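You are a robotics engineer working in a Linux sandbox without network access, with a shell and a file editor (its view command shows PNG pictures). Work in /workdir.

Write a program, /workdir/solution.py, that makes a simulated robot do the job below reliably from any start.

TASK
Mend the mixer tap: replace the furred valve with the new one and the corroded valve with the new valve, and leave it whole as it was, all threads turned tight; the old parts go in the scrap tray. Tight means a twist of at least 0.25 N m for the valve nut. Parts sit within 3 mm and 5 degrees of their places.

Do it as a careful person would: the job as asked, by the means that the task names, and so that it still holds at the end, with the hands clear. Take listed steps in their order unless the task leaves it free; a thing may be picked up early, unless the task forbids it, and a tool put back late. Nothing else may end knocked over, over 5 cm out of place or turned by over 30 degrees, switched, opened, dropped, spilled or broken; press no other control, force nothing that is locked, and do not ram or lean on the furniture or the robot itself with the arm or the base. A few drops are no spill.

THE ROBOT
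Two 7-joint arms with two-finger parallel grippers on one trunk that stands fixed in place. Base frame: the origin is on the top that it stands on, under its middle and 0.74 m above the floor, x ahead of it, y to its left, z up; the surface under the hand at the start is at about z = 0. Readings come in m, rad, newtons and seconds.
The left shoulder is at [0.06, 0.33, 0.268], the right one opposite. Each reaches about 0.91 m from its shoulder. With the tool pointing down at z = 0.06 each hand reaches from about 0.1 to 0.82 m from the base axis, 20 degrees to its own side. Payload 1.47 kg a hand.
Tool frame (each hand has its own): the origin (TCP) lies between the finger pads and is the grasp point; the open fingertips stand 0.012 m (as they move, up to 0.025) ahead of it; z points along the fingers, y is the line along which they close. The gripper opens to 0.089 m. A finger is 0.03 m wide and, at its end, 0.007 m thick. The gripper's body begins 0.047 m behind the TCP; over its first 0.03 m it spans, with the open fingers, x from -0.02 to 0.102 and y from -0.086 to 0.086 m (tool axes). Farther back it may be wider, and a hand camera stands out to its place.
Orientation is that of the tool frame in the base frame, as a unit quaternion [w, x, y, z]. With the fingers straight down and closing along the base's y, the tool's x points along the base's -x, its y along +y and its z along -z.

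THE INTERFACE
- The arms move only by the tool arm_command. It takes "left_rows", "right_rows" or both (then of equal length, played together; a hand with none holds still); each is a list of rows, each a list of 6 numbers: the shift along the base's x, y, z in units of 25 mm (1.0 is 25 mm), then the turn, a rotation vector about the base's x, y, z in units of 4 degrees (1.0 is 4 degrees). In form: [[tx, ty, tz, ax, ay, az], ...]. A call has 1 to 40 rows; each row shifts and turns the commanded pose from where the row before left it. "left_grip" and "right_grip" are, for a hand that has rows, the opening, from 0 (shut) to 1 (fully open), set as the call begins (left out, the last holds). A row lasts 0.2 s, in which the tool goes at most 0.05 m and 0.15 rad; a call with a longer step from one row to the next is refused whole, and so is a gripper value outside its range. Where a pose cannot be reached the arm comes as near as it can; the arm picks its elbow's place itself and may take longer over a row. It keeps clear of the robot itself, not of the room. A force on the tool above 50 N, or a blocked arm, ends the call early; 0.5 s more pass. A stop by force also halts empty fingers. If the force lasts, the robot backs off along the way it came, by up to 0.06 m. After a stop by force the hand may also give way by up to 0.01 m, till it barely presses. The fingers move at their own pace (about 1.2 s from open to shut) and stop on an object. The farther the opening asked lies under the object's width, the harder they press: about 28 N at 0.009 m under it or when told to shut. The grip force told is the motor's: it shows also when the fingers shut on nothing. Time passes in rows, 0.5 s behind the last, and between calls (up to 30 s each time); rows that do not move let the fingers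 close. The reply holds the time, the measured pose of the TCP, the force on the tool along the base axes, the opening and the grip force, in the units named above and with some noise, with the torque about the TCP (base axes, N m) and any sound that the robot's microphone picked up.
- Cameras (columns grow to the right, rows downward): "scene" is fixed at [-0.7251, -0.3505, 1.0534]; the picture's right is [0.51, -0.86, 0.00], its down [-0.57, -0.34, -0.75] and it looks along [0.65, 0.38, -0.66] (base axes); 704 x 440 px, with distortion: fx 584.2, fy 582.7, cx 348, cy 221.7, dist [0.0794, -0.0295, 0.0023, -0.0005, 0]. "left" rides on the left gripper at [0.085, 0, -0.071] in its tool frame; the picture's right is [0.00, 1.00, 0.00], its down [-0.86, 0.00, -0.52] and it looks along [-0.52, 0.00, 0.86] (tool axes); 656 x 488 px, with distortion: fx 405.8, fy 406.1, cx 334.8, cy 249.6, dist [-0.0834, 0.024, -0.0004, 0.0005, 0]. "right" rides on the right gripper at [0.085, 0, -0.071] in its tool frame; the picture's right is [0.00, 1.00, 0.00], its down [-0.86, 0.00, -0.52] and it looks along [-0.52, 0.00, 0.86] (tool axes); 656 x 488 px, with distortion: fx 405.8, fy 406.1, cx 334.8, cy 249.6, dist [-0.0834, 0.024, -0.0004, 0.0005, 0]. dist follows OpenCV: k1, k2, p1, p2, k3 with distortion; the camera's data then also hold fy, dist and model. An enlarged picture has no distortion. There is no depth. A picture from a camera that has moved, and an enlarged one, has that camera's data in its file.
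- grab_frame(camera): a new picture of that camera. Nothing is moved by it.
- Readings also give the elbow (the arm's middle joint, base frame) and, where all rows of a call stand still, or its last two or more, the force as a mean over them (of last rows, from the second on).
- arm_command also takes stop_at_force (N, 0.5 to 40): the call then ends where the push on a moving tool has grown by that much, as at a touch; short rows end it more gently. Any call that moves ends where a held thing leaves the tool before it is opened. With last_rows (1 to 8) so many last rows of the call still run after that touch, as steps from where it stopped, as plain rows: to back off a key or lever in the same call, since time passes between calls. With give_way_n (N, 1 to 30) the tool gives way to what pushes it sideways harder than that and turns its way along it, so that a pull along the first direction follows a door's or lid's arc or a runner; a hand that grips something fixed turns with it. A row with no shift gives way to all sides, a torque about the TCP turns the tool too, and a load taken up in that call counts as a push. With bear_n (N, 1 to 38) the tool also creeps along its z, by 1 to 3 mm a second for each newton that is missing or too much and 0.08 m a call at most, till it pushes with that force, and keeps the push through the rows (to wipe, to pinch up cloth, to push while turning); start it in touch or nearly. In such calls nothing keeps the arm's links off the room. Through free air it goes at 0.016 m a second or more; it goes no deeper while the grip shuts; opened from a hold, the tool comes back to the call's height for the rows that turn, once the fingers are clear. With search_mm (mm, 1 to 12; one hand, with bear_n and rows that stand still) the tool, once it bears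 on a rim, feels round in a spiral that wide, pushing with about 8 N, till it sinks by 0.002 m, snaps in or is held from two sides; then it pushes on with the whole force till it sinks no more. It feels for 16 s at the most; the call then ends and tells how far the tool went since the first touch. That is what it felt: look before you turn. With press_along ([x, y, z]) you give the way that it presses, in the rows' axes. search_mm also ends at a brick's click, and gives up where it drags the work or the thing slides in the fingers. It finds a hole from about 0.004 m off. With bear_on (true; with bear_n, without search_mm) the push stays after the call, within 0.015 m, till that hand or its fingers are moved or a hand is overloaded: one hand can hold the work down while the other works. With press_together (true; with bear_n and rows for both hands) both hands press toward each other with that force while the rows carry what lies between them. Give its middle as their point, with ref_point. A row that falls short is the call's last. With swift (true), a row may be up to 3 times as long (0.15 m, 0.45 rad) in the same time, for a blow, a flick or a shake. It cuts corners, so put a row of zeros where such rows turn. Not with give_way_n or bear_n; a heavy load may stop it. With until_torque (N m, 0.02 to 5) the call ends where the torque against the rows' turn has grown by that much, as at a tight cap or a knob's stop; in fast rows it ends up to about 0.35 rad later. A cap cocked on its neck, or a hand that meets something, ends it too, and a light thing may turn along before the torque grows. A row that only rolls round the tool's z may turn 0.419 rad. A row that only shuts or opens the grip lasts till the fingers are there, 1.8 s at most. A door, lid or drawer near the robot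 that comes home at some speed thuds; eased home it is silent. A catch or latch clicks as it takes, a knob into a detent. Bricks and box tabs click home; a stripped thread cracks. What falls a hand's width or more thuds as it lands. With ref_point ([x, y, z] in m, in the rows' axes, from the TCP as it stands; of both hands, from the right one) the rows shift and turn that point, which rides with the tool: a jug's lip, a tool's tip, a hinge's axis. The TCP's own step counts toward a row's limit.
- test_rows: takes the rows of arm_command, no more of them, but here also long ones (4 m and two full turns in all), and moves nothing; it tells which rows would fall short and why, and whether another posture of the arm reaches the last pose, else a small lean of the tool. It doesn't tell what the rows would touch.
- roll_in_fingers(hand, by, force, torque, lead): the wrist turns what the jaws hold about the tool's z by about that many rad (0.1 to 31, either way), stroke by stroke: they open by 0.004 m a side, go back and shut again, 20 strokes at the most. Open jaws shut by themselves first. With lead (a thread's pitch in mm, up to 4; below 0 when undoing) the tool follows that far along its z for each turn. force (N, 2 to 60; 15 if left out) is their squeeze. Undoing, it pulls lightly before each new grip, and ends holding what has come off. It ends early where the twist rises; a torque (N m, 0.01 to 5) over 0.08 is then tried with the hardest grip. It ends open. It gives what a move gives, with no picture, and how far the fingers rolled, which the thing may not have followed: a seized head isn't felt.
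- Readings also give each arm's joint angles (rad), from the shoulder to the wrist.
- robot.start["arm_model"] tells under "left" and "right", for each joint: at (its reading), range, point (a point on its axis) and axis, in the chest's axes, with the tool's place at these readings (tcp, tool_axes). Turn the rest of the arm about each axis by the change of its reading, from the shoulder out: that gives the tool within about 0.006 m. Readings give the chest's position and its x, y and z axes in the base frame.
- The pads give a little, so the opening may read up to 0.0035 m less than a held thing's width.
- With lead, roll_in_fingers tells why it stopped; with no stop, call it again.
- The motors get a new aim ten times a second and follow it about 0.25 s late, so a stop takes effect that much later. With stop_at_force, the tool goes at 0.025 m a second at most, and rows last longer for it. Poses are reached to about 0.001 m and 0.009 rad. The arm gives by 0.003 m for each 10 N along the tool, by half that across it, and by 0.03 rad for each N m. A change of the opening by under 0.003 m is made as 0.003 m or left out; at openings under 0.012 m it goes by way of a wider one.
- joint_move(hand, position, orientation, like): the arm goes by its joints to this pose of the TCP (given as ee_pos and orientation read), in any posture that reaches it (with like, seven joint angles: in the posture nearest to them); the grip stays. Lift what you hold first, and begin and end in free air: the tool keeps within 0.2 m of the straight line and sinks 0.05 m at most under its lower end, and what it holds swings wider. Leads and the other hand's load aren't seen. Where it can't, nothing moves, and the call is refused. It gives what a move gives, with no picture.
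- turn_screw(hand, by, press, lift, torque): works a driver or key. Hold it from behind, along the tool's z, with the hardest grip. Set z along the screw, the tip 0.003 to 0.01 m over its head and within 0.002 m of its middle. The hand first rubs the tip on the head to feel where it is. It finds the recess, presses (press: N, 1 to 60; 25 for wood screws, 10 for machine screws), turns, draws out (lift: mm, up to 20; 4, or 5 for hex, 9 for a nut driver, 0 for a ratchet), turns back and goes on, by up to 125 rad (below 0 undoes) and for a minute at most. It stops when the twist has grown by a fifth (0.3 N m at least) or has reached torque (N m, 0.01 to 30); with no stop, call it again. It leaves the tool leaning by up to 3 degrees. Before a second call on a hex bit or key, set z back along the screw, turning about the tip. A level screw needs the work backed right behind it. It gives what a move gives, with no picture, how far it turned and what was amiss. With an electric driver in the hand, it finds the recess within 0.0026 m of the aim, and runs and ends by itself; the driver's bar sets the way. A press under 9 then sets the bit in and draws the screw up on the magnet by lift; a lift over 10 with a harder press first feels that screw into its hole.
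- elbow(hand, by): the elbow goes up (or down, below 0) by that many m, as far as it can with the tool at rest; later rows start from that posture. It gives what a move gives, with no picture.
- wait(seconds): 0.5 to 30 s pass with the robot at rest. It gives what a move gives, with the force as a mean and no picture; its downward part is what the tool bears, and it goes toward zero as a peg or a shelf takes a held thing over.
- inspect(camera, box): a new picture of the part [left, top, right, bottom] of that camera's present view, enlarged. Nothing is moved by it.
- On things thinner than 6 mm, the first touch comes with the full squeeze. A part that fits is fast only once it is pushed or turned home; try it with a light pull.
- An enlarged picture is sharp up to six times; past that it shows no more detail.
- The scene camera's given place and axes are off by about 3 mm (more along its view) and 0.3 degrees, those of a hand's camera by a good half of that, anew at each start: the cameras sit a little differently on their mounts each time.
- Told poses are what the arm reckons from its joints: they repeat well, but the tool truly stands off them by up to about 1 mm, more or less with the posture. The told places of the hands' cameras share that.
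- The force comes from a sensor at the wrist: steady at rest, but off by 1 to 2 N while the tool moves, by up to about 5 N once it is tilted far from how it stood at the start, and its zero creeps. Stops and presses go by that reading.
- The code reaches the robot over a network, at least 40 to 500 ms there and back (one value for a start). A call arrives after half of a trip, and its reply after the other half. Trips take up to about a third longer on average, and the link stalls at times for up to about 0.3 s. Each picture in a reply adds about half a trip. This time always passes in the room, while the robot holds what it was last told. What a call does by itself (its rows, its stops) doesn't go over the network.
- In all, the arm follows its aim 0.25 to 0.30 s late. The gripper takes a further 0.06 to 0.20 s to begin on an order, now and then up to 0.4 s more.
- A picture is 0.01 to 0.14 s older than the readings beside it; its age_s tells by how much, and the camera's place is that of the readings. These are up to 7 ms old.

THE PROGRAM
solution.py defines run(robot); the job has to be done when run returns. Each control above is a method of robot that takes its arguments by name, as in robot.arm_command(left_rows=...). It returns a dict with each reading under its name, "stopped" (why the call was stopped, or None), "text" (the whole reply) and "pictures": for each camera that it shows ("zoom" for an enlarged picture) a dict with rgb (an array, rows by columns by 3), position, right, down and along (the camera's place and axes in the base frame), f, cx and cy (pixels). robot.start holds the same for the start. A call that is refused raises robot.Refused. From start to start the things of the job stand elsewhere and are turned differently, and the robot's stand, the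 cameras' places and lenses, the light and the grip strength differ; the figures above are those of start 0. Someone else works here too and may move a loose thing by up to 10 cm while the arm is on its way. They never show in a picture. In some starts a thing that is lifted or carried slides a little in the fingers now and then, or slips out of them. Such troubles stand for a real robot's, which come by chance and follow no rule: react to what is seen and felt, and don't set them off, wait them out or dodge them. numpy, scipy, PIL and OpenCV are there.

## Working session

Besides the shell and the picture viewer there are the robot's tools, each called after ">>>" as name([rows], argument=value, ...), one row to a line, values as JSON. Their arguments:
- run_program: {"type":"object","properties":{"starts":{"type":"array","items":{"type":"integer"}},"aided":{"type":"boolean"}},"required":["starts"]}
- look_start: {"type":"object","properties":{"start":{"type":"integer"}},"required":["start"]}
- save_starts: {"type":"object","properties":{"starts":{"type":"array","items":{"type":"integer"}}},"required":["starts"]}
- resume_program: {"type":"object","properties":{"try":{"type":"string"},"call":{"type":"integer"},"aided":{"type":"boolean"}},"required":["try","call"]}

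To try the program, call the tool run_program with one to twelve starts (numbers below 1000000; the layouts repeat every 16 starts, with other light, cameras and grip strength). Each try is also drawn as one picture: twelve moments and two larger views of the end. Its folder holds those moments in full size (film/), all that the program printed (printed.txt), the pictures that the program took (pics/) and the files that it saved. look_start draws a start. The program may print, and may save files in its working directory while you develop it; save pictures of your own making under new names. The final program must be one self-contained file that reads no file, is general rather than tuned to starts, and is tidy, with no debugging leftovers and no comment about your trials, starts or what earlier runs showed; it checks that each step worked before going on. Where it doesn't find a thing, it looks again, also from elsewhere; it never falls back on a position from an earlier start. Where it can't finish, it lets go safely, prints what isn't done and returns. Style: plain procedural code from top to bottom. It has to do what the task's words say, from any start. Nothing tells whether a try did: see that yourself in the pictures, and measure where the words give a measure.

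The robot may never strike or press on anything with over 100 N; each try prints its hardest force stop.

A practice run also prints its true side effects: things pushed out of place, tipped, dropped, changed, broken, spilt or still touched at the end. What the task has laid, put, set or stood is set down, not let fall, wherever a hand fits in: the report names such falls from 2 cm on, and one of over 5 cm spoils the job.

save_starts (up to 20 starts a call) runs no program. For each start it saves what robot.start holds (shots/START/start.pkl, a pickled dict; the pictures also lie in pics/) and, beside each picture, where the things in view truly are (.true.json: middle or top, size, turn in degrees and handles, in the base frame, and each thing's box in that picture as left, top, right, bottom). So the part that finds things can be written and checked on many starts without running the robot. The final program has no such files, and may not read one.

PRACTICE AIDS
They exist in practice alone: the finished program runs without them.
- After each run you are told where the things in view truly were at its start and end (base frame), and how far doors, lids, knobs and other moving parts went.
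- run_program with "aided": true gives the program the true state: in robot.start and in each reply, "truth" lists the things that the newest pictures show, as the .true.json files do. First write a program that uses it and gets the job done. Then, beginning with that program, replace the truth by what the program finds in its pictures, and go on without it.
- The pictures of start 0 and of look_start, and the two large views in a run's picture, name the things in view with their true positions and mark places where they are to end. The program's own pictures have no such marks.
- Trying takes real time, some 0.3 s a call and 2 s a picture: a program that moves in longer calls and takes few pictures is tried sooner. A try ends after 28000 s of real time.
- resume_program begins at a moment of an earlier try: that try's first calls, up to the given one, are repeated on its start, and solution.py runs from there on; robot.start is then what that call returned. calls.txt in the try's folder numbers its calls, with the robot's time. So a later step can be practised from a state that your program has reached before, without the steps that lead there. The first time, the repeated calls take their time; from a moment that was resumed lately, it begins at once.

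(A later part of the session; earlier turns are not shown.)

```bash
cd /workdir && wc -l src/* dev/tail.py && cat src/10_head.py src/20_motion.py
```

```text
   69 src/10_head.py
  404 src/20_motion.py
  291 src/30_vision.py
  475 src/40_task.py
   61 dev/tail.py
 1300 total
"""Replace both valves of a mixer tap with a two-armed robot.

Each column is stripped (head, shroud, nut, old valve), given a new valve and built up again.
A tool pose is [x, y, z, yaw, pitch]: yaw is the bearing of the camera's side of the hand, and
pitch leans the fingers from straight down toward that side. The tap's own axes are u, from the
hot column to the cold one, and w, along the spout.
"""
import cv2
import numpy as np
from scipy import ndimage
from scipy.spatial.transform import Rotation

UP = np.array([0.0, 0.0, 1.0])
STILL = [0.0] * 6

# The robot.
HANDS = ('left', 'right')
OTHER = {'left': 'right', 'right': 'left'}
SHOULDER = {'left': np.array([0.06, 0.33, 0.268]), 'right': np.array([0.06, -0.33, 0.268])}
UPPER_ARM, UPPER_ARM_SKEW = 0.2977, 0.1773
FOREARM, FOREARM_SKEW = 0.3512, 0.2225
WRIST_OFFSET, WRIST_TO_TCP = 0.076, 0.2468
FULL_OPENING = 0.089
MAX_TWIST = np.radians(160)
PITCHES = np.radians([0, 15, -15, 28, -28, 40])
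CAMERA = np.array([0.085, 0.0, -0.071])
CAMERA_LEAN = np.radians(31)
HOVER = 0.075

# The tap, and the bench round it.
COLUMN_PITCH = 0.18
CAP_RADIUS, CAP_HEIGHT = 0.0112, 0.166
THREAD_PITCH = 0.0015
TIGHT = 0.35
SPOUT = np.array([[0.0, 0.09], [0.0, 0.14], [0.02, 0.152], [0.145, 0.177], [0.168, 0.15]])
BENCH_U, BENCH_W = (-0.68, 0.68), (-0.3, 0.5)
WALL_U, WALL_W = 0.78, 0.54
TRAY_SIZE = np.array([0.13, 0.1, 0.028])
TRAY_FLOOR = 0.004

# The parts. shape: cylinders (radius, from, to) along the axis; width: what the jaws hold;
# pad: how far over the foot the fingers end; seat, entry: the foot's height on the column
# when the part is home, and when it first meets the column.
KINDS = {
    'head': dict(shape=[(0.0213, 0, 0.026), (CAP_RADIUS, 0.0325, 0.0325)],
                 width=0.0426, pad=0.004, seat=0.1335, entry=0.154),
    'shroud': dict(shape=[(0.0235, 0, 0.018), (0.0215, 0.0305, 0.0305), (0.0048, 0.0305, 0.0305)],
                   width=0.047, pad=0.004, seat=0.102, entry=0.127),
    'nut': dict(shape=[(0.019, 0, 0.0155), (0.0085, 0.0155, 0.0155)],
                width=0.0385, pad=0.004, seat=0.1037, entry=0.118),
    'valve': dict(shape=[(0.012, 0, 0.026), (0.008, 0.026, 0.042), (0.004, 0.042, 0.066)],
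                  width=0.016, pad=0.029, seat=0.088, entry=0.114),
}
GOOD_FIT = {'head': 0.8, 'shroud': 0.4, 'nut': 0.4, 'valve': 0.4}

# The map of what else stands on the bench.
MAP_CORNER, MAP_CELL, MAP_SHAPE = np.array([-0.4, -1.0, 0.0]), 0.01, (160, 200, 45)
TALLEST = 0.28

# What the program knows: the robot, its last readings, the tap's axes, the parts and the room.
WORLD = {}


class Trouble(Exception):
    """A step cannot be finished."""


class Lost(Trouble):
    """A part is not where it should be."""


# ---------------------------------------------------------------- geometry

def unit(v):
    return v / np.maximum(np.linalg.norm(v, axis=-1, keepdims=True), 1e-9)


def wrap(angle):
    return (angle + np.pi) % (2 * np.pi) - np.pi


def bearing(v):
    return np.arctan2(v[..., 1], v[..., 0])


def heading(angle):
    return np.stack([np.cos(angle), np.sin(angle), np.zeros_like(angle)], -1)


def apart(a, b):
    """The level distance between points."""
    return np.linalg.norm(a[..., :2] - b[..., :2], axis=-1)


def grid(reach, step):
    """Level offsets that fill a square."""
    steps = np.arange(-round(reach / step), round(reach / step) + 1) * step
    return np.stack(np.meshgrid(steps, steps, [0]), -1).reshape(-1, 3)


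def tool_axes(poses):
    """Rotation matrices whose columns are the tool's x, y and z."""
    side, pitch = heading(poses[..., 3]), poses[..., 4:5]
    x = np.cos(pitch) * side + np.sin(pitch) * UP
    z = np.sin(pitch) * side - np.cos(pitch) * UP
    return np.stack([x, np.cross(z, x), z], -1)


def shifted(poses, shift):
    return np.concatenate([poses[..., :3] + shift, poses[..., 3:]], -1)


def backed(poses, distance):
    return shifted(poses, -distance * tool_axes(poses)[..., 2])


def tap_point(u, w, z=0.0):
    """Tap coordinates to the base frame."""
    along = heading(WORLD['tap_yaw'])
    u, w, z = (np.asarray(v, float)[..., None] for v in (u, w, z))
    return WORLD['tap_origin'] + u * along + w * np.cross(UP, along) + z * UP


def tap_coordinates(points):
    along = heading(WORLD['tap_yaw'])[:2]
    d = points[..., :2] - WORLD['tap_origin'][:2]
    return d @ along, d @ [-along[1], along[0]]


def on_bench(points, margin=0.0):
    u, w = tap_coordinates(points)
    return ((u > BENCH_U[0] + margin) & (u < BENCH_U[1] - margin)
            & (w > BENCH_W[0] + margin) & (w < BENCH_W[1] - margin))


def length(kind):
    return KINDS[kind]['shape'][-1][2]


def girth(kind):
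    return KINDS[kind]['shape'][0][0]


# ---------------------------------------------------------------- reach and clearance

def angle_about(axis, a, b):
    return np.arctan2((np.cross(a, b) * axis).sum(-1), (a * b).sum(-1))


def posture(hand, poses):
    """The arm with its elbow upright: joint angles, elbow, wrist, forearm direction and the reach left over."""
    axes = tool_axes(poses)
    along = axes[..., 2]
    flange = poses[:, :3] - WRIST_TO_TCP * along - SHOULDER[hand]
    pivot = unit(np.cross(UP, flange))
    for _ in range(8):
        out = unit(np.cross(along, pivot))
        wrist = flange - WRIST_OFFSET * out
        radial = heading(bearing(wrist))
        side = np.cross(UP, radial)
        span = np.linalg.norm(wrist, axis=1)
        rise = np.arctan2(wrist[:, 2], (wrist * radial).sum(1))
        rise += np.arccos(np.clip((UPPER_ARM ** 2 + span ** 2 - FOREARM ** 2) / (2 * UPPER_ARM * span), -1, 1))
        elbow = UPPER_ARM * (np.cos(rise)[:, None] * radial + np.sin(rise)[:, None] * UP)
        slope = np.arctan2((wrist - elbow)[:, 2], ((wrist - elbow) * radial).sum(1)) - FOREARM_SKEW
        fore = np.cos(slope)[:, None] * radial + np.sin(slope)[:, None] * UP
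        bend = np.cross(fore, along) + 1e-3 * side
        pivot = unit(pivot + unit(bend * np.sign((bend * side).sum(1, keepdims=True))))
    joints = np.column_stack([bearing(wrist), np.pi / 2 - UPPER_ARM_SKEW - rise, 0 * rise,
                              (rise + UPPER_ARM_SKEW - slope) % (2 * np.pi), angle_about(fore, side, pivot),
                              angle_about(pivot, fore, along), angle_about(along, out, axes[..., 0])])
    joints[:, ::2] *= 1 if hand == 'right' else -1
    slack = np.minimum.reduce([span - 0.143, 0.647 - span, (wrist * heading(bearing(flange))).sum(1) - 0.05,
                               0.1 * (1.4 - np.abs(joints[:, 4])), 0.1 * (2.3 - np.abs(joints[:, 0]))])
    return joints, elbow + SHOULDER[hand], wrist + SHOULDER[hand], fore, slack


def hand_balls(opening):
    """Balls (x, y, z, radius) in tool axes that cover the gripper and its camera."""
    tip, y = np.interp(opening, [0.04, 0.07, FULL_OPENING], [0.025, 0.019, 0.012]), opening / 2
    half = np.array([(-0.01, y + 0.003, tip - 0.005, 0.005), (0.01, y + 0.003, tip - 0.005, 0.005),
                     (-0.008, y + 0.005, tip - 0.018, 0.007), (0.008, y + 0.005, tip - 0.018, 0.007),
                     (0, y + 0.008, tip - 0.037, 0.015), (0, y + 0.022, tip - 0.062, 0.019),
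                     (0, 0.028, -0.09, 0.033), (0.091, 0.008, -0.081, 0.026)])
    body = [(0.06, 0, -0.125, 0.022), (0, 0, -0.135, 0.048), (0, 0, -0.19, 0.046), (0, 0, -0.245, 0.05)]
    return np.vstack([half, half * [1, -1, 1, 1], body])


def robot_balls(hand, poses, opening, extra=()):
    """Centres and radii of balls that cover the hand and the arm at each pose, the shoulder last."""
    local = np.vstack([np.reshape(extra, (-1, 4)), hand_balls(opening)])
    _, elbow, wrist, fore, slack = posture(hand, poses)
    side = 0.04 * np.cross(UP, heading(bearing(wrist - SHOULDER[hand])))
    upper = elbow - SHOULDER[hand]
    arm = [wrist, wrist - 0.09 * fore, wrist - 0.18 * fore, wrist - 0.27 * fore, elbow + side, elbow - side,
           elbow - 0.3 * upper, elbow - 0.6 * upper, elbow - upper + side, elbow - upper - side]
    centres = poses[:, None, :3] + local[:, :3] @ tool_axes(poses).transpose(0, 2, 1)
    return np.concatenate([centres, np.stack(arm, 1)], 1), np.r_[local[:, 3], [0.055] * len(arm)], slack


def ball_gap(points, centres, radii):
    square = (points ** 2).sum(-1)[..., None] - 2 * points @ centres.T + (centres ** 2).sum(1)
    return (np.sqrt(np.maximum(square, 0)) - radii).min(-1)


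def prism_gap(points, prisms):
    """Distance to standing prisms (x, y, yaw, half length, half width, corner radius, height)."""
    x, y, yaw, half_length, half_width, radius, height = np.array(prisms, float).T
    dx, dy = points[..., 0, None] - x, points[..., 1, None] - y
    a = np.maximum(np.abs(dx * np.cos(yaw) + dy * np.sin(yaw)) - half_length, 0)
    b = np.maximum(np.abs(dy * np.cos(yaw) - dx * np.sin(yaw)) - half_width, 0)
    aside, above = np.hypot(a, b) - radius, points[..., 2, None] - height
    return (np.hypot(np.maximum(aside, 0), np.maximum(above, 0)) + np.minimum(np.maximum(aside, above), 0)).min(-1)


def known_prisms(spare=None):
    """The robot's feet, the tap, the tray and the loose parts, but for what stands at `spare`."""
    prisms = [(0, 0, 0, 0, 0, 0.05, 0.06), (-0.02, 0, 0, 0.1, 0.035, 0, 0.1)]
    for x, y, _ in SHOULDER.values():
        prisms += [(x, y, 0, 0, 0, 0.055, 0.32), (x, y, 0, 0, 0, 0.064, 0.015), (x - 0.07, y, 0, 0.03, 0.025, 0, 0.05)]
    posts = [(part['foot'] + part['axis'] * length(part['kind']) / 2, part) for part in WORLD['parts']
             if part['place'] in ('bench', 'tray')]
    posts = [(middle, girth(part['kind']) + np.hypot(*part['axis'][:2]) * length(part['kind']) / 3, 2 * middle[2])
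             for middle, part in posts]
    if 'tap_origin' in WORLD:
        tap = (*WORLD['tap_origin'][:2], WORLD['tap_yaw'])
        prisms += [(*tap, 0.15, 0.045, 0, 0.066), (*tap, 0.18, 0.045, 0, 0.015), (*tap, 0.09, 0, 0.022, 0.092)]
        posts += [(tap_point(u, 0), 0.024, CAP_HEIGHT) for u in (-COLUMN_PITCH / 2, COLUMN_PITCH / 2)]
    if 'tray' in WORLD:
        middle, yaw = WORLD['tray']
        for turn, (out, half) in zip(np.arange(4) * np.pi / 2, [TRAY_SIZE[:2] / 2, TRAY_SIZE[1::-1] / 2] * 2):
            prisms.append((*(middle + out * heading(yaw + turn))[:2], yaw + turn, 0, half, 0.002, TRAY_SIZE[2]))
    return prisms + [(*middle[:2], 0, 0, 0, radius, top) for middle, radius, top in posts
                     if spare is None or apart(middle, spare) > 0.015]


def room_gap(points, spare=None):
    """Distance to the walls, the trunk and all that stands on the bench."""
    trunk = np.vstack([np.linspace([0, 0, 0.09], [-0.155, 0, 0.7], 20), [-0.1, 0, 0.8]])
    gaps = [prism_gap(points, known_prisms(spare)), ball_gap(points, trunk, np.r_[[0.025] * 20, 0.11])]
    if 'tap_origin' in WORLD:
        spout = np.concatenate([np.linspace(a, b, 8) for a, b in zip(SPOUT, SPOUT[1:])])
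        u, w = tap_coordinates(points)
        gaps += [ball_gap(points, tap_point(0, spout[:, 0], spout[:, 1]), 0.013), WALL_U - u, WALL_W - w]
    if 'clutter' in WORLD:
        cells = np.moveaxis((points - MAP_CORNER) / MAP_CELL, -1, 0)
        gaps.append(ndimage.map_coordinates(WORLD['clutter'], cells, order=1, mode='nearest'))
    else:
        gaps.append(points[..., 2] - TALLEST)
    return np.minimum.reduce(gaps)


def clearances(hand, poses, opening, extra=(), spare=None, mind_other=False):
    """For each pose, the room round each ball of the robot and the reach that is left."""
    centres, radii, slack = robot_balls(hand, poses, opening, extra)
    centres, radii = centres[:, :-3], radii[:-3]
    gaps = room_gap(centres, spare) - radii
    gaps = np.minimum(gaps, np.where(radii > 0.018, centres[..., 2] - radii + 0.005, 1))
    if mind_other:
        others, their_radii, _ = robot_balls(OTHER[hand], here(OTHER[hand])[None], 0.07)
        gaps = np.minimum(gaps, ball_gap(centres, others[0], their_radii) - radii)
    return np.column_stack([gaps, slack])


def cramp(gaps, least=0.003):
    """How cramped each pose is: 0 in the open, 1 for each ball that touches, inf where it won't do."""
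    return np.where(gaps.min(-1) < least, np.inf, (np.maximum(1 - gaps / 0.04, 0) ** 2).sum(-1))


def twist(hand, poses):
    return wrap(poses[..., 3] - bearing(poses[..., :3] - SHOULDER[hand]))


# ---------------------------------------------------------------- moving

def call(name, **arguments):
    reply = getattr(WORLD['robot'], name)(**arguments)
    WORLD['now'].update({key: value for key, value in reply.items() if key.startswith(HANDS)})
    return reply


def reading(hand, name):
    return np.array(WORLD['now'][hand + '_' + name])


def orientation(hand):
    return Rotation.from_quat(np.roll(reading(hand, 'orientation'), -1))


def here(hand):
    _, y, z = orientation(hand).as_matrix().T
    side = np.cross(UP, y)
    return np.r_[reading(hand, 'ee_pos'), bearing(side), np.arctan2(z @ side, -z[2])]


def row(shift, turn=(0, 0, 0)):
    return (np.asarray(shift) / 0.025).tolist() + (np.degrees(turn) / 4).tolist()


def rows_through(hand, poses):
    """The rows that lead from the measured pose through these poses."""
    places = np.vstack([reading(hand, 'ee_pos'), poses[:, :3]])
    turns = Rotation.concatenate([orientation(hand), Rotation.from_matrix(tool_axes(poses))])
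    return [row(s, t) for s, t in zip(np.diff(places, axis=0), (turns[1:] * turns[:-1].inv()).as_rotvec())]


def check_hold(hand, reply):
    """Raise Lost when what the hand held is gone."""
    part = WORLD['held'].get(hand)
    if part and ('left the tool' in reply['text'] or reading(hand, 'opening') < 0.4 * KINDS[part['kind']]['width']):
        del WORLD['held'][hand]
        part.update(place='lost', foot=here(hand)[:3] * [1, 1, 0])
        raise Lost('the %s slipped out of the fingers' % part['name'])


def play(hand, rows, opening=None, **options):
    """Run rows until they are through or a call is stopped."""
    if opening is not None:
        options[hand + '_grip'] = min(1.0, opening / FULL_OPENING)
    for first in range(0, len(rows), 40):
        reply = call('arm_command', **{hand + '_rows': rows[first:first + 40]}, **options)
        check_hold(hand, reply)
        if reply['stopped']:
            break
    return reply


def set_jaws(hand, opening):
    play(hand, [STILL], opening)
    return float(reading(hand, 'opening'))


def straight(hand, goal, step=0.03, **options):
    start = here(hand)
    change = np.r_[goal[:3] - start[:3], wrap(goal[3] - start[3]), goal[4] - start[4]]
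    count = int(max(np.linalg.norm(change[:3]) / step, np.linalg.norm(change[3:]) / 0.12)) + 1
    return play(hand, rows_through(hand, start + np.linspace(0, change, count + 1)[1:]), **options)


def settle(hand, goal):
    """Take out what is left of the level error."""
    for _ in range(4):
        if apart(here(hand), goal) < 0.0004:
            break
        straight(hand, goal)


def to_polar(hand, pose):
    d = pose[:3] - SHOULDER[hand]
    return np.array([bearing(d), np.hypot(d[0], d[1]), pose[2], twist(hand, pose), pose[4]])


def from_polar(hand, polar):
    places = SHOULDER[hand] * [1, 1, 0] + polar[:, 1:2] * heading(polar[:, 0]) + polar[:, 2:3] * UP
    return np.column_stack([places, polar[:, 0] + polar[:, 3], polar[:, 4]])


def polar_path(hand, corners):
    """Poses, one a row, along corners (bearing, radius, height, twist, pitch) about the arm's foot."""
    chain = [corners[:1]]
    for a, b in zip(corners, corners[1:]):
        d = b - a
        count = max(np.linalg.norm([d[0] * max(a[1], b[1]), d[1], d[2]]) / 0.035,
                    np.hypot(d[0] + d[3], d[4]) / 0.125, abs(d[3]) / 0.2)
        if count > 1e-6:
            chain.append(np.linspace(a, b, int(count) + 2)[1:])
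    return from_polar(hand, np.vstack(chain))


def load_balls(hand):
    """Balls in tool axes that cover what the hand holds."""
    part = WORLD['held'].get(hand)
    if not part:
        return ()
    radius = girth(part['kind'])
    return [(*(part['grasp'] + z * part['lean']), radius) for z in (radius / 2, length(part['kind']) - radius / 2)]


def routes(hand, goal, opening, mind_other):
    """Clear ways to the goal, the best first. Each is three legs: up, round the arm's foot, and down."""
    a, b = to_polar(hand, here(hand)), to_polar(hand, goal)
    wrist_joint = reading(hand, 'joint angles')[6] * (1 if hand == 'left' else -1)
    a[3] = wrist_joint + wrap(a[3] - wrist_joint)
    hop = abs(a[0] - b[0]) < 0.2 and abs(reading(hand, 'joint angles')[2]) < 0.5
    lowest = max(a[2], b[2], 0.16 if apart(here(hand), goal) > 0.03 else 0)
    found = []
    for height in np.unique(np.maximum([0, 0.22, 0.28, 0.35, 0.42], lowest)):
        for radius in (a[1], b[1], 0.3, 0.45, 0.6):
            corners = np.array([a, a, a, b, b, b])
            corners[1:5, 2] = height
            corners[2:4, 1] = radius
            corners[2:4, 4] *= hop
            for i in (1, 4):
                while corners[i, 1] > radius and posture(hand, from_polar(hand, corners[i:i + 1]))[4][0] < 0.005:
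                    corners[i, 1] -= 0.01
            legs = [polar_path(hand, corners[some]) for some in (slice(0, 3), slice(2, 4), slice(3, 6))]
            gaps = clearances(hand, np.vstack(legs), opening, load_balls(hand), mind_other=mind_other)
            least = np.full(len(gaps), min(0.008, gaps[0].min() - 0.003, gaps[-1].min() - 0.003))
            least[len(legs[0]) - 1:len(gaps) - len(legs[2]) + 1] = least[0] if hop else 0.015
            cost = len(gaps) + 5 * cramp(gaps, least).sum()
            if cost < np.inf:
                found.append((cost, len(found), [np.vstack(legs)] if hop else legs))
    return [legs for _, _, legs in sorted(found)]


def in_reach(hand, poses):
    """Ask the robot whether it can follow these poses."""
    some = np.unique(np.linspace(0, len(poses) - 1, 40).round().astype(int))
    return 'fall short' not in call('test_rows', **{hand + '_rows': rows_through(hand, poses[some])})['text']


def swing(hand, goal):
    """Go by the joints, which also sets the elbow upright again."""
    quaternion = np.roll(Rotation.from_matrix(tool_axes(goal)).as_quat(), 1)
    reply = call('joint_move', hand=hand, position=goal[:3].tolist(), orientation=quaternion.tolist(),
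                 like=np.clip(posture(hand, goal[None])[0][0], -3.04, 3.04).tolist())
    check_hold(hand, reply)
    return reply


def follow(hand, legs, opening=None, then=()):
    """Take a route. False, with the hand in free air, where it or the poses `then` prove out of reach."""
    for index, leg in enumerate(legs):
        last = index == len(legs) - 1
        if index == 1:
            steps = int(abs(np.unwrap(bearing(leg[:, :3] - SHOULDER[hand]))[[0, -1]] @ [1, -1]) / 1.0) + 1
            try:
                replies = [swing(hand, leg[(len(leg) - 1) * (step + 1) // steps]) for step in range(steps)]
            except WORLD['robot'].Refused:
                return False
        elif len(leg) > 1 or last:
            if not in_reach(hand, np.vstack([leg, np.reshape(then if last else (), (-1, 5))])):
                return False
            moves = np.r_[True, np.abs(np.diff(leg, axis=0)).max(1) > 1e-6]
            replies = [play(hand, rows_through(hand, leg[moves]) + [STILL] * last, opening)]
        else:
            continue
        if any(reply['stopped'] for reply in replies):
            raise Trouble('the %s arm was stopped on its way' % hand)
    return np.linalg.norm(here(hand)[:3] - legs[-1][-1, :3]) < 0.01


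def make_room(hand, path):
    """Send the other arm to a place of rest where it is out of this path's way."""
    idle = OTHER[hand]
    busy, busy_radii, _ = robot_balls(hand, path[::-3], 0.07)
    outward = 1 if idle == 'left' else -1
    rests = from_polar(idle, np.array([(outward * angle, radius, 0.38, 0, 0) for radius in (0.34, 0.47, 0.58)
                                       for angle in np.radians(np.arange(-45, 121, 15))]))
    rests[:, 3] += np.clip(twist(idle, here(idle)), -2, 2)
    rests = np.vstack([here(idle), rests])
    centres, radii, _ = robot_balls(idle, rests, 0.07)
    gaps = ball_gap(centres, busy.reshape(-1, 3), np.tile(busy_radii, len(busy))) - radii
    cost = (np.maximum(1 - gaps / 0.12, 0) ** 2).sum(1)
    cost[1:] += 0.15 + 0.1 * apart(rests[1:], rests[0]) + cramp(clearances(idle, rests[1:], 0.07) / 2, 0.01)
    for index in np.argsort(cost)[:6]:
        if index == 0:
            return
        for legs in routes(idle, rests[index], float(reading(idle, 'opening')), True)[:1]:
            if follow(idle, legs):
                return


def travel(hand, goal, opening=None, then=()):
    """Go to a pose by a clear way. False where it, or the poses to be gone through next, cannot be reached."""
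    for attempt in range(3):
        ways = routes(hand, goal, max(opening or 0, float(reading(hand, 'opening'))), False)
        if len(ways) <= attempt:
            break
        make_room(hand, np.vstack([*ways[attempt], np.reshape(then, (-1, 5))]))
        if follow(hand, ways[attempt], opening, then):
            return True
    return False
```

```bash
cd /workdir && cat src/30_vision.py
```

```text
# ---------------------------------------------------------------- pictures

def snap(hand):
    """A picture from this hand, with the camera's place corrected."""
    picture = call('grab_frame', camera=hand)['pictures'][hand]
    return prepared(picture, orientation(hand).apply(WORLD['camera_error'].get(hand, np.zeros(3))))


def prepared(picture, error=0.0):
    picture = dict(picture, **{key: np.array(picture[key], float) for key in ('position', 'right', 'down', 'along')})
    picture['position'] -= error
    picture['rgb'] = picture['rgb'].astype(np.float32)
    return picture


def project(picture, points):
    d = points - picture['position']
    depth = np.maximum(d @ picture['along'], 1e-3)
    x, y = d @ picture['right'] / depth, d @ picture['down'] / depth
    k1, k2, p1, p2, k3 = picture.get('dist', [0] * 5)
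    r = np.minimum(x * x + y * y, 2)
    gain = 1 + r * (k1 + r * (k2 + r * k3))
    x, y = x * gain + 2 * p1 * x * y + p2 * (r + 2 * x * x), y * gain + p1 * (r + 2 * y * y) + 2 * p2 * x * y
    return np.stack([picture['cx'] + picture['f'] * x, picture['cy'] + picture.get('fy', picture['f']) * y], -1)


def on_plane(picture, pixels, height):
    """Where the rays through these pixels meet a level plane."""
    lens = np.array([[picture['f'], 0, picture['cx']], [0, picture.get('fy', picture['f']), picture['cy']], [0, 0, 1]])
    flat = cv2.undistortPoints(np.float64(pixels).reshape(-1, 1, 2), lens, np.float64(picture.get('dist', [0] * 5)))
    rays = picture['along'] + flat[:, 0] @ [picture['right'], picture['down']]
    return picture['position'] + rays * (height - picture['position'][2]) / np.minimum(rays[:, 2:], -0.05)


def sample(image, pixels):
    """The image's values at a table of pixels; 0 outside it."""
    return cv2.remap(np.float32(image), np.float32(np.clip(pixels, -9, 9999)), None, cv2.INTER_LINEAR)


def colour_mask(picture, colour):
    r, g, b = np.moveaxis(cv2.GaussianBlur(picture['rgb'], (0, 0), 1) + 4, -1, 0)
    if colour == 'red':
        return (r - g) - np.abs(g - b) > 0.28 * r + 4
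    return (b - r > 0.3 * b + 4) & (b > 0.95 * g)


def wood_mask(picture):
    """The wide stretches of the picture that are as warm in colour as the bench."""
    r, _, b = np.moveaxis(cv2.GaussianBlur(picture['rgb'], (0, 0), 2) + 4, -1, 0)
    warmth = np.log(r / b)
    labels, _ = ndimage.label(ndimage.binary_opening(warmth > max(0.3, 0.58 * np.percentile(warmth, 80)), iterations=3))
    return (np.bincount(labels.ravel())[labels] > 6000) & (labels > 0)


def bare_reach(picture, points):
    """How far round each point of a table of points the picture shows plain wood."""
    light = np.log(cv2.GaussianBlur(picture['rgb'].mean(2), (0, 0), 1.5) + 15)
    plain = wood_mask(picture) & (np.hypot(*np.gradient(light)) < 0.035) & ~colour_mask(picture, 'red')
    pixels = ndimage.distance_transform_edt(np.pad(plain[1:-1, 1:-1], 1))
    return sample(pixels, project(picture, points)) * ((points - picture['position']) @ picture['along']) / picture['f']


def patches(picture, mask, height):
    """Middle and area of each patch of the mask, taken to lie level at this height."""
    _, _, stats, middles = cv2.connectedComponentsWithStats(mask.astype(np.uint8))
    points = on_plane(picture, np.nan_to_num(middles), height)
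    depth = (points - picture['position']) @ picture['along']
    areas = stats[:, 4] * depth ** 3 / (picture['f'] ** 2 * (picture['position'][2] - height))
    return [(point, area) for point, area, count in zip(points[1:], areas[1:], stats[1:, 4]) if count >= 12]


def in_sight(picture, point):
    """Whether nothing known stands between the camera and this point."""
    return room_gap(np.linspace(picture['position'], point, 60)[:-1], spare=point).min() > 0.001


# ---------------------------------------------------------------- fitting a part's outline

def edge_field(image, blur):
    """Edge strength by direction (the structure tensor), evened out by the contrast nearby."""
    smooth = cv2.GaussianBlur(image, (0, 0), blur)
    gx, gy = (np.atleast_3d(cv2.Sobel(smooth, -1, *order)) / 8 for order in ((1, 0), (0, 1)))
    field = np.dstack([(gx * gx).mean(2), (gx * gy).mean(2), (gy * gy).mean(2)])
    return field / (cv2.GaussianBlur(field[..., 0] + field[..., 2], (0, 0), 3 * blur) + (1.7 / blur) ** 2)[..., None]


def outline(shape, feet, axes, eye):
    """Points and tangents on the rims and sides of a stack of cylinders, and which of them the eye sees."""
    sight = eye - feet
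    height = (sight * axes).sum(1, keepdims=True)
    front = unit(sight - height * axes + 1e-7)
    distance = (sight * front).sum(1, keepdims=True)
    spots = []
    for radius, low, high in shape:
        for z in sorted({low, high}):
            spots += [(radius, a, z, 0) for a in np.linspace(0, 2 * np.pi, max(12, int(radius * 2500)), endpoint=False)]
        spots += [(radius, a, z, 1) for a in (-np.pi / 2, np.pi / 2) for z in np.arange(low + 0.002, high, 0.003)]
    radius, angle, z, side = np.array(spots).T
    angle = angle - side * np.sign(angle) * np.arcsin(np.minimum(radius / distance, 1))
    x, y = radius * np.cos(angle), radius * np.sin(angle)
    dx, dy, dz = distance - x, -y, height - z + 1e-9
    nearest = -(x * dx + y * dy) / (dx * dx + dy * dy)
    seen = np.ones(x.shape, bool)
    for solid, low, high in shape:
        if high > low:
            a, b = (low + 2e-4 - z) / dz, (high - 2e-4 - z) / dz
            first, last = np.maximum(np.minimum(a, b), 0), np.maximum(a, b)
            t = np.clip(nearest, first, last)
            seen &= (last <= first) | (np.hypot(x + t * dx, y + t * dy) > solid - 2e-4)
    frame = np.stack([front, np.cross(axes, front), axes], 1)
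    points = feet[:, None] + np.stack([x, y, z + 0 * x], -1) @ frame
    tangents = np.stack([-y / radius * (1 - side), x / radius * (1 - side), side + 0 * x], -1) @ frame
    return points, tangents, seen


def match(picture, field, shape, feet, axes):
    """How well the outline lies on edges of its own direction, for each foot and axis."""
    scores = []
    for first in range(0, len(feet), 2000):
        some = slice(first, first + 2000)
        points, tangents, seen = outline(shape, feet[some], np.broadcast_to(axes, feet.shape)[some], picture['position'])
        pixels = project(picture, points)
        tx, ty = np.moveaxis(unit(project(picture, points + 1e-4 * tangents) - pixels), -1, 0)
        xx, xy, yy = np.moveaxis(sample(field, pixels), -1, 0)
        across = np.sqrt(np.maximum(ty * ty * xx - 2 * tx * ty * xy + tx * tx * yy, 0))
        along = np.sqrt(np.maximum(tx * tx * xx + 2 * tx * ty * xy + ty * ty * yy, 0))
        scores.append(((across - along) * seen).sum(1) / seen.sum(1))
    return np.concatenate(scores)


def appearance(picture, part):
    """The image and the shape that show a standing part best: of a head, only its coloured cap."""
    r, g, b = np.moveaxis(picture['rgb'], -1, 0)
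    if part['kind'] == 'head':
        return r - g if part['colour'] == 'red' else b - r, KINDS['head']['shape'][-1:]
    return picture['rgb'], KINDS[part['kind']]['shape']


def fit_standing(picture, part, foot, reach):
    """The best place for a standing part within reach of this foot, and its score."""
    image, shape = appearance(picture, part)
    pixel = np.linalg.norm(foot - picture['position']) / picture['f']
    for blur, step in ((2, 2.5), (1, 0.6), (1, 0.1)):
        feet = foot + grid(reach, step * pixel)
        scores = match(picture, edge_field(image, blur), shape, feet, UP)
        foot, reach = feet[scores.argmax()], step * pixel
    return foot, scores.max()


# ---------------------------------------------------------------- looking round

def view(point, distance, avoid=()):
    """A picture of a point from above, by the hand that gets there best, from none of the places `avoid`."""
    options = []
    for hand in HANDS:
        yaws, leans = (a.ravel() for a in np.meshgrid(np.arange(12) * np.pi / 6, np.radians([0, 15, 30, 45])))
        eyes = point + distance * (np.sin(leans)[:, None] * heading(yaws) + np.cos(leans)[:, None] * UP)
        poses = np.column_stack([eyes, yaws, CAMERA_LEAN - leans])
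        poses = shifted(poses, -tool_axes(poses) @ CAMERA)
        sight = room_gap(np.linspace(eyes, point + 0.07 * UP, 12), spare=point).min(0) if 'clutter' in WORLD else 1
        cost = (cramp(clearances(hand, poses, FULL_OPENING), 0.012) + 2 * leans + apart(poses, here(hand))
                + 0.1 * np.abs(twist(hand, poses) - twist(hand, here(hand))) + 3 * (sight < 0.01)
                + np.where(np.abs(twist(hand, poses)) < MAX_TWIST - 0.3, 0, np.inf)
                + sum(2 * (apart(eyes, shoulder) < 0.2) for shoulder in SHOULDER.values())
                + sum(5 * (np.linalg.norm(eyes - eye, axis=1) < 0.4 * distance) for eye in avoid))
        options += [(c, hand, pose) for c, pose in zip(cost, poses) if c < np.inf]
    for _, hand, pose in sorted(options, key=lambda option: option[0])[:6]:
        if travel(hand, pose, FULL_OPENING):
            return snap(hand)
    return None


def cap_pair(picture):
    """The roundest red and blue caps that stand a tap's width apart, or None."""
    caps = {'red': [], 'blue': []}
    for colour, found in caps.items():
        for point, area in patches(picture, colour_mask(picture, colour), CAP_HEIGHT):
            if 0.35 < area / (np.pi * CAP_RADIUS ** 2) < 1.7:
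                foot = point - length('head') * UP
                found.append(fit_standing(picture, dict(kind='head', colour=colour), foot, 0.005))
    pairs = [(min(a, b), hot, cold) for hot, a in caps['red'] for cold, b in caps['blue']
             if abs(apart(hot, cold) - COLUMN_PITCH) < 0.01]
    score, hot, cold = max(pairs, key=lambda pair: pair[0], default=(0, None, None))
    return (hot, cold) if score > 0.8 else None


def set_tap(hot, cold):
    WORLD['tap_origin'] = (hot + cold) / 2 * [1, 1, 0]
    WORLD['tap_yaw'] = bearing(cold - hot)


def tap_pictures():
    """Pictures to seek the tap in: those of the start, then with the hands turned, then from other places."""
    start = WORLD['robot'].start['pictures']
    yield from (prepared(start[camera]) for camera in HANDS + ('scene',))
    for angle in (0, 1.6, -1.6):
        for hand in HANDS:
            pose = here(hand)
            pose[2:] = max(pose[2], 0.4), pose[3] - twist(hand, pose) + angle, 0
            if travel(hand, pose):
                yield snap(hand)
    yield from filter(None, (view(np.array([x, y, 0.0]), 0.55) for x in (0.25, 0.55) for y in (0, 0.35, -0.35)))


def find_tap():
    """Find both caps, and see them again from above. Returns that picture."""
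    for picture in tap_pictures():
        caps = cap_pair(picture)
        if caps:
            set_tap(*caps)
            above = view(tap_point(0, -0.06), 0.5)
            caps = above and cap_pair(above)
            if caps:
                set_tap(*caps)
                return above
    raise Trouble('the tap was not found')


def map_points():
    return MAP_CORNER + MAP_CELL * np.stack(np.meshgrid(*map(np.arange, MAP_SHAPE[:2]), [0], indexing='ij'), -1)[:, :, 0]


def update_map(pictures):
    """Whatever the camera sees bare wood through is empty; what is left and is large stands in the way."""
    ground = map_points()
    heights = WORLD.setdefault('heights', np.full(MAP_SHAPE[:2], TALLEST))
    for picture in pictures:
        WORLD['bare'] = np.maximum(WORLD.get('bare', 0), bare_reach(picture, ground))
        wood = wood_mask(picture)
        for z in np.arange(0, TALLEST, 0.02):
            heights[(sample(wood, project(picture, ground + z * UP)) > 0.9) & (heights > z)] = z
    unknown = on_bench(ground) & (prism_gap(ground, known_prisms()) > 0.06)
    large = ndimage.grey_opening(ndimage.grey_closing(heights, 3) * unknown, 7)
    solid = np.arange(MAP_SHAPE[2]) * MAP_CELL < ndimage.grey_dilation(large, 3)[..., None]
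    WORLD['clutter'] = ndimage.distance_transform_edt(~solid) * MAP_CELL


def spot_tray(picture):
    """Middle and yaw of the red tray where the picture shows all of it, else None."""
    mask = ndimage.binary_opening(colour_mask(picture, 'red'), iterations=1)
    contours, _ = cv2.findContours(mask.astype(np.uint8), cv2.RETR_EXTERNAL, cv2.CHAIN_APPROX_NONE)
    for contour in sorted(contours, key=len, reverse=True)[:4]:
        rim = on_plane(picture, contour[:, 0], TRAY_SIZE[2] * 0.8)
        middle, size, angle = cv2.minAreaRect(np.float32(rim[:, :2]))
        middle = np.r_[middle, 0.0]
        if np.abs(np.sort(size)[::-1] - TRAY_SIZE[:2] - 0.003).max() < 0.014 and on_bench(middle):
            return middle, np.radians(angle + (90 if size[1] > size[0] else 0))
    return None


def new_part(kind, name, foot, place, colour=None):
    part = dict(kind=kind, name=name, foot=foot, axis=UP, place=place, colour=colour, yaw=None)
    WORLD['parts'].append(part)
    return part


def spot_new_valves(picture):
    """Feet of the blue valves that stand on the bench in this picture."""
    feet = []
    for point, area in patches(picture, colour_mask(picture, 'blue'), 0.018):
        if 1.2e-4 < area < 1.6e-3 and on_bench(point) and in_sight(picture, point + 0.01 * UP):
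            foot, score = fit_standing(picture, dict(kind='valve'), point * [1, 1, 0], 0.012)
            if score > 0.45:
                feet.append(foot)
    return feet


def spare_valves():
    return [part for part in WORLD['parts'] if part['name'] == 'new valve' and part['place'] != 'tap']


def survey(pictures, valves_wanted):
    """Look over the bench for the tray, the new valves and what stands in the way."""
    near = [(-0.3, -0.1), (-0.2, 0.2), (0.15, 0.14), (0.3, -0.08)]
    far = [(-0.5, 0.05), (0.5, 0.05), (-0.15, 0.38), (-0.15, -0.2), (0.15, -0.2), (-0.45, 0.3), (-0.5, -0.2), (0.5, -0.2)]
    for places in [near] + [[place] for place in far]:
        pictures += filter(None, [view(tap_point(u, w), 0.48) for u, w in places])
        for picture in pictures:
            tray = spot_tray(picture)
            if tray:
                WORLD['tray'] = tray
        update_map(pictures)
        for picture in pictures[::-1]:
            for foot in spot_new_valves(picture):
                if all(apart(foot, part['foot']) > 0.022 for part in spare_valves()):
                    new_part('valve', 'new valve', foot, 'bench')
        pictures = []
        if 'tray' in WORLD and len(spare_valves()) >= valves_wanted:
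            return
```

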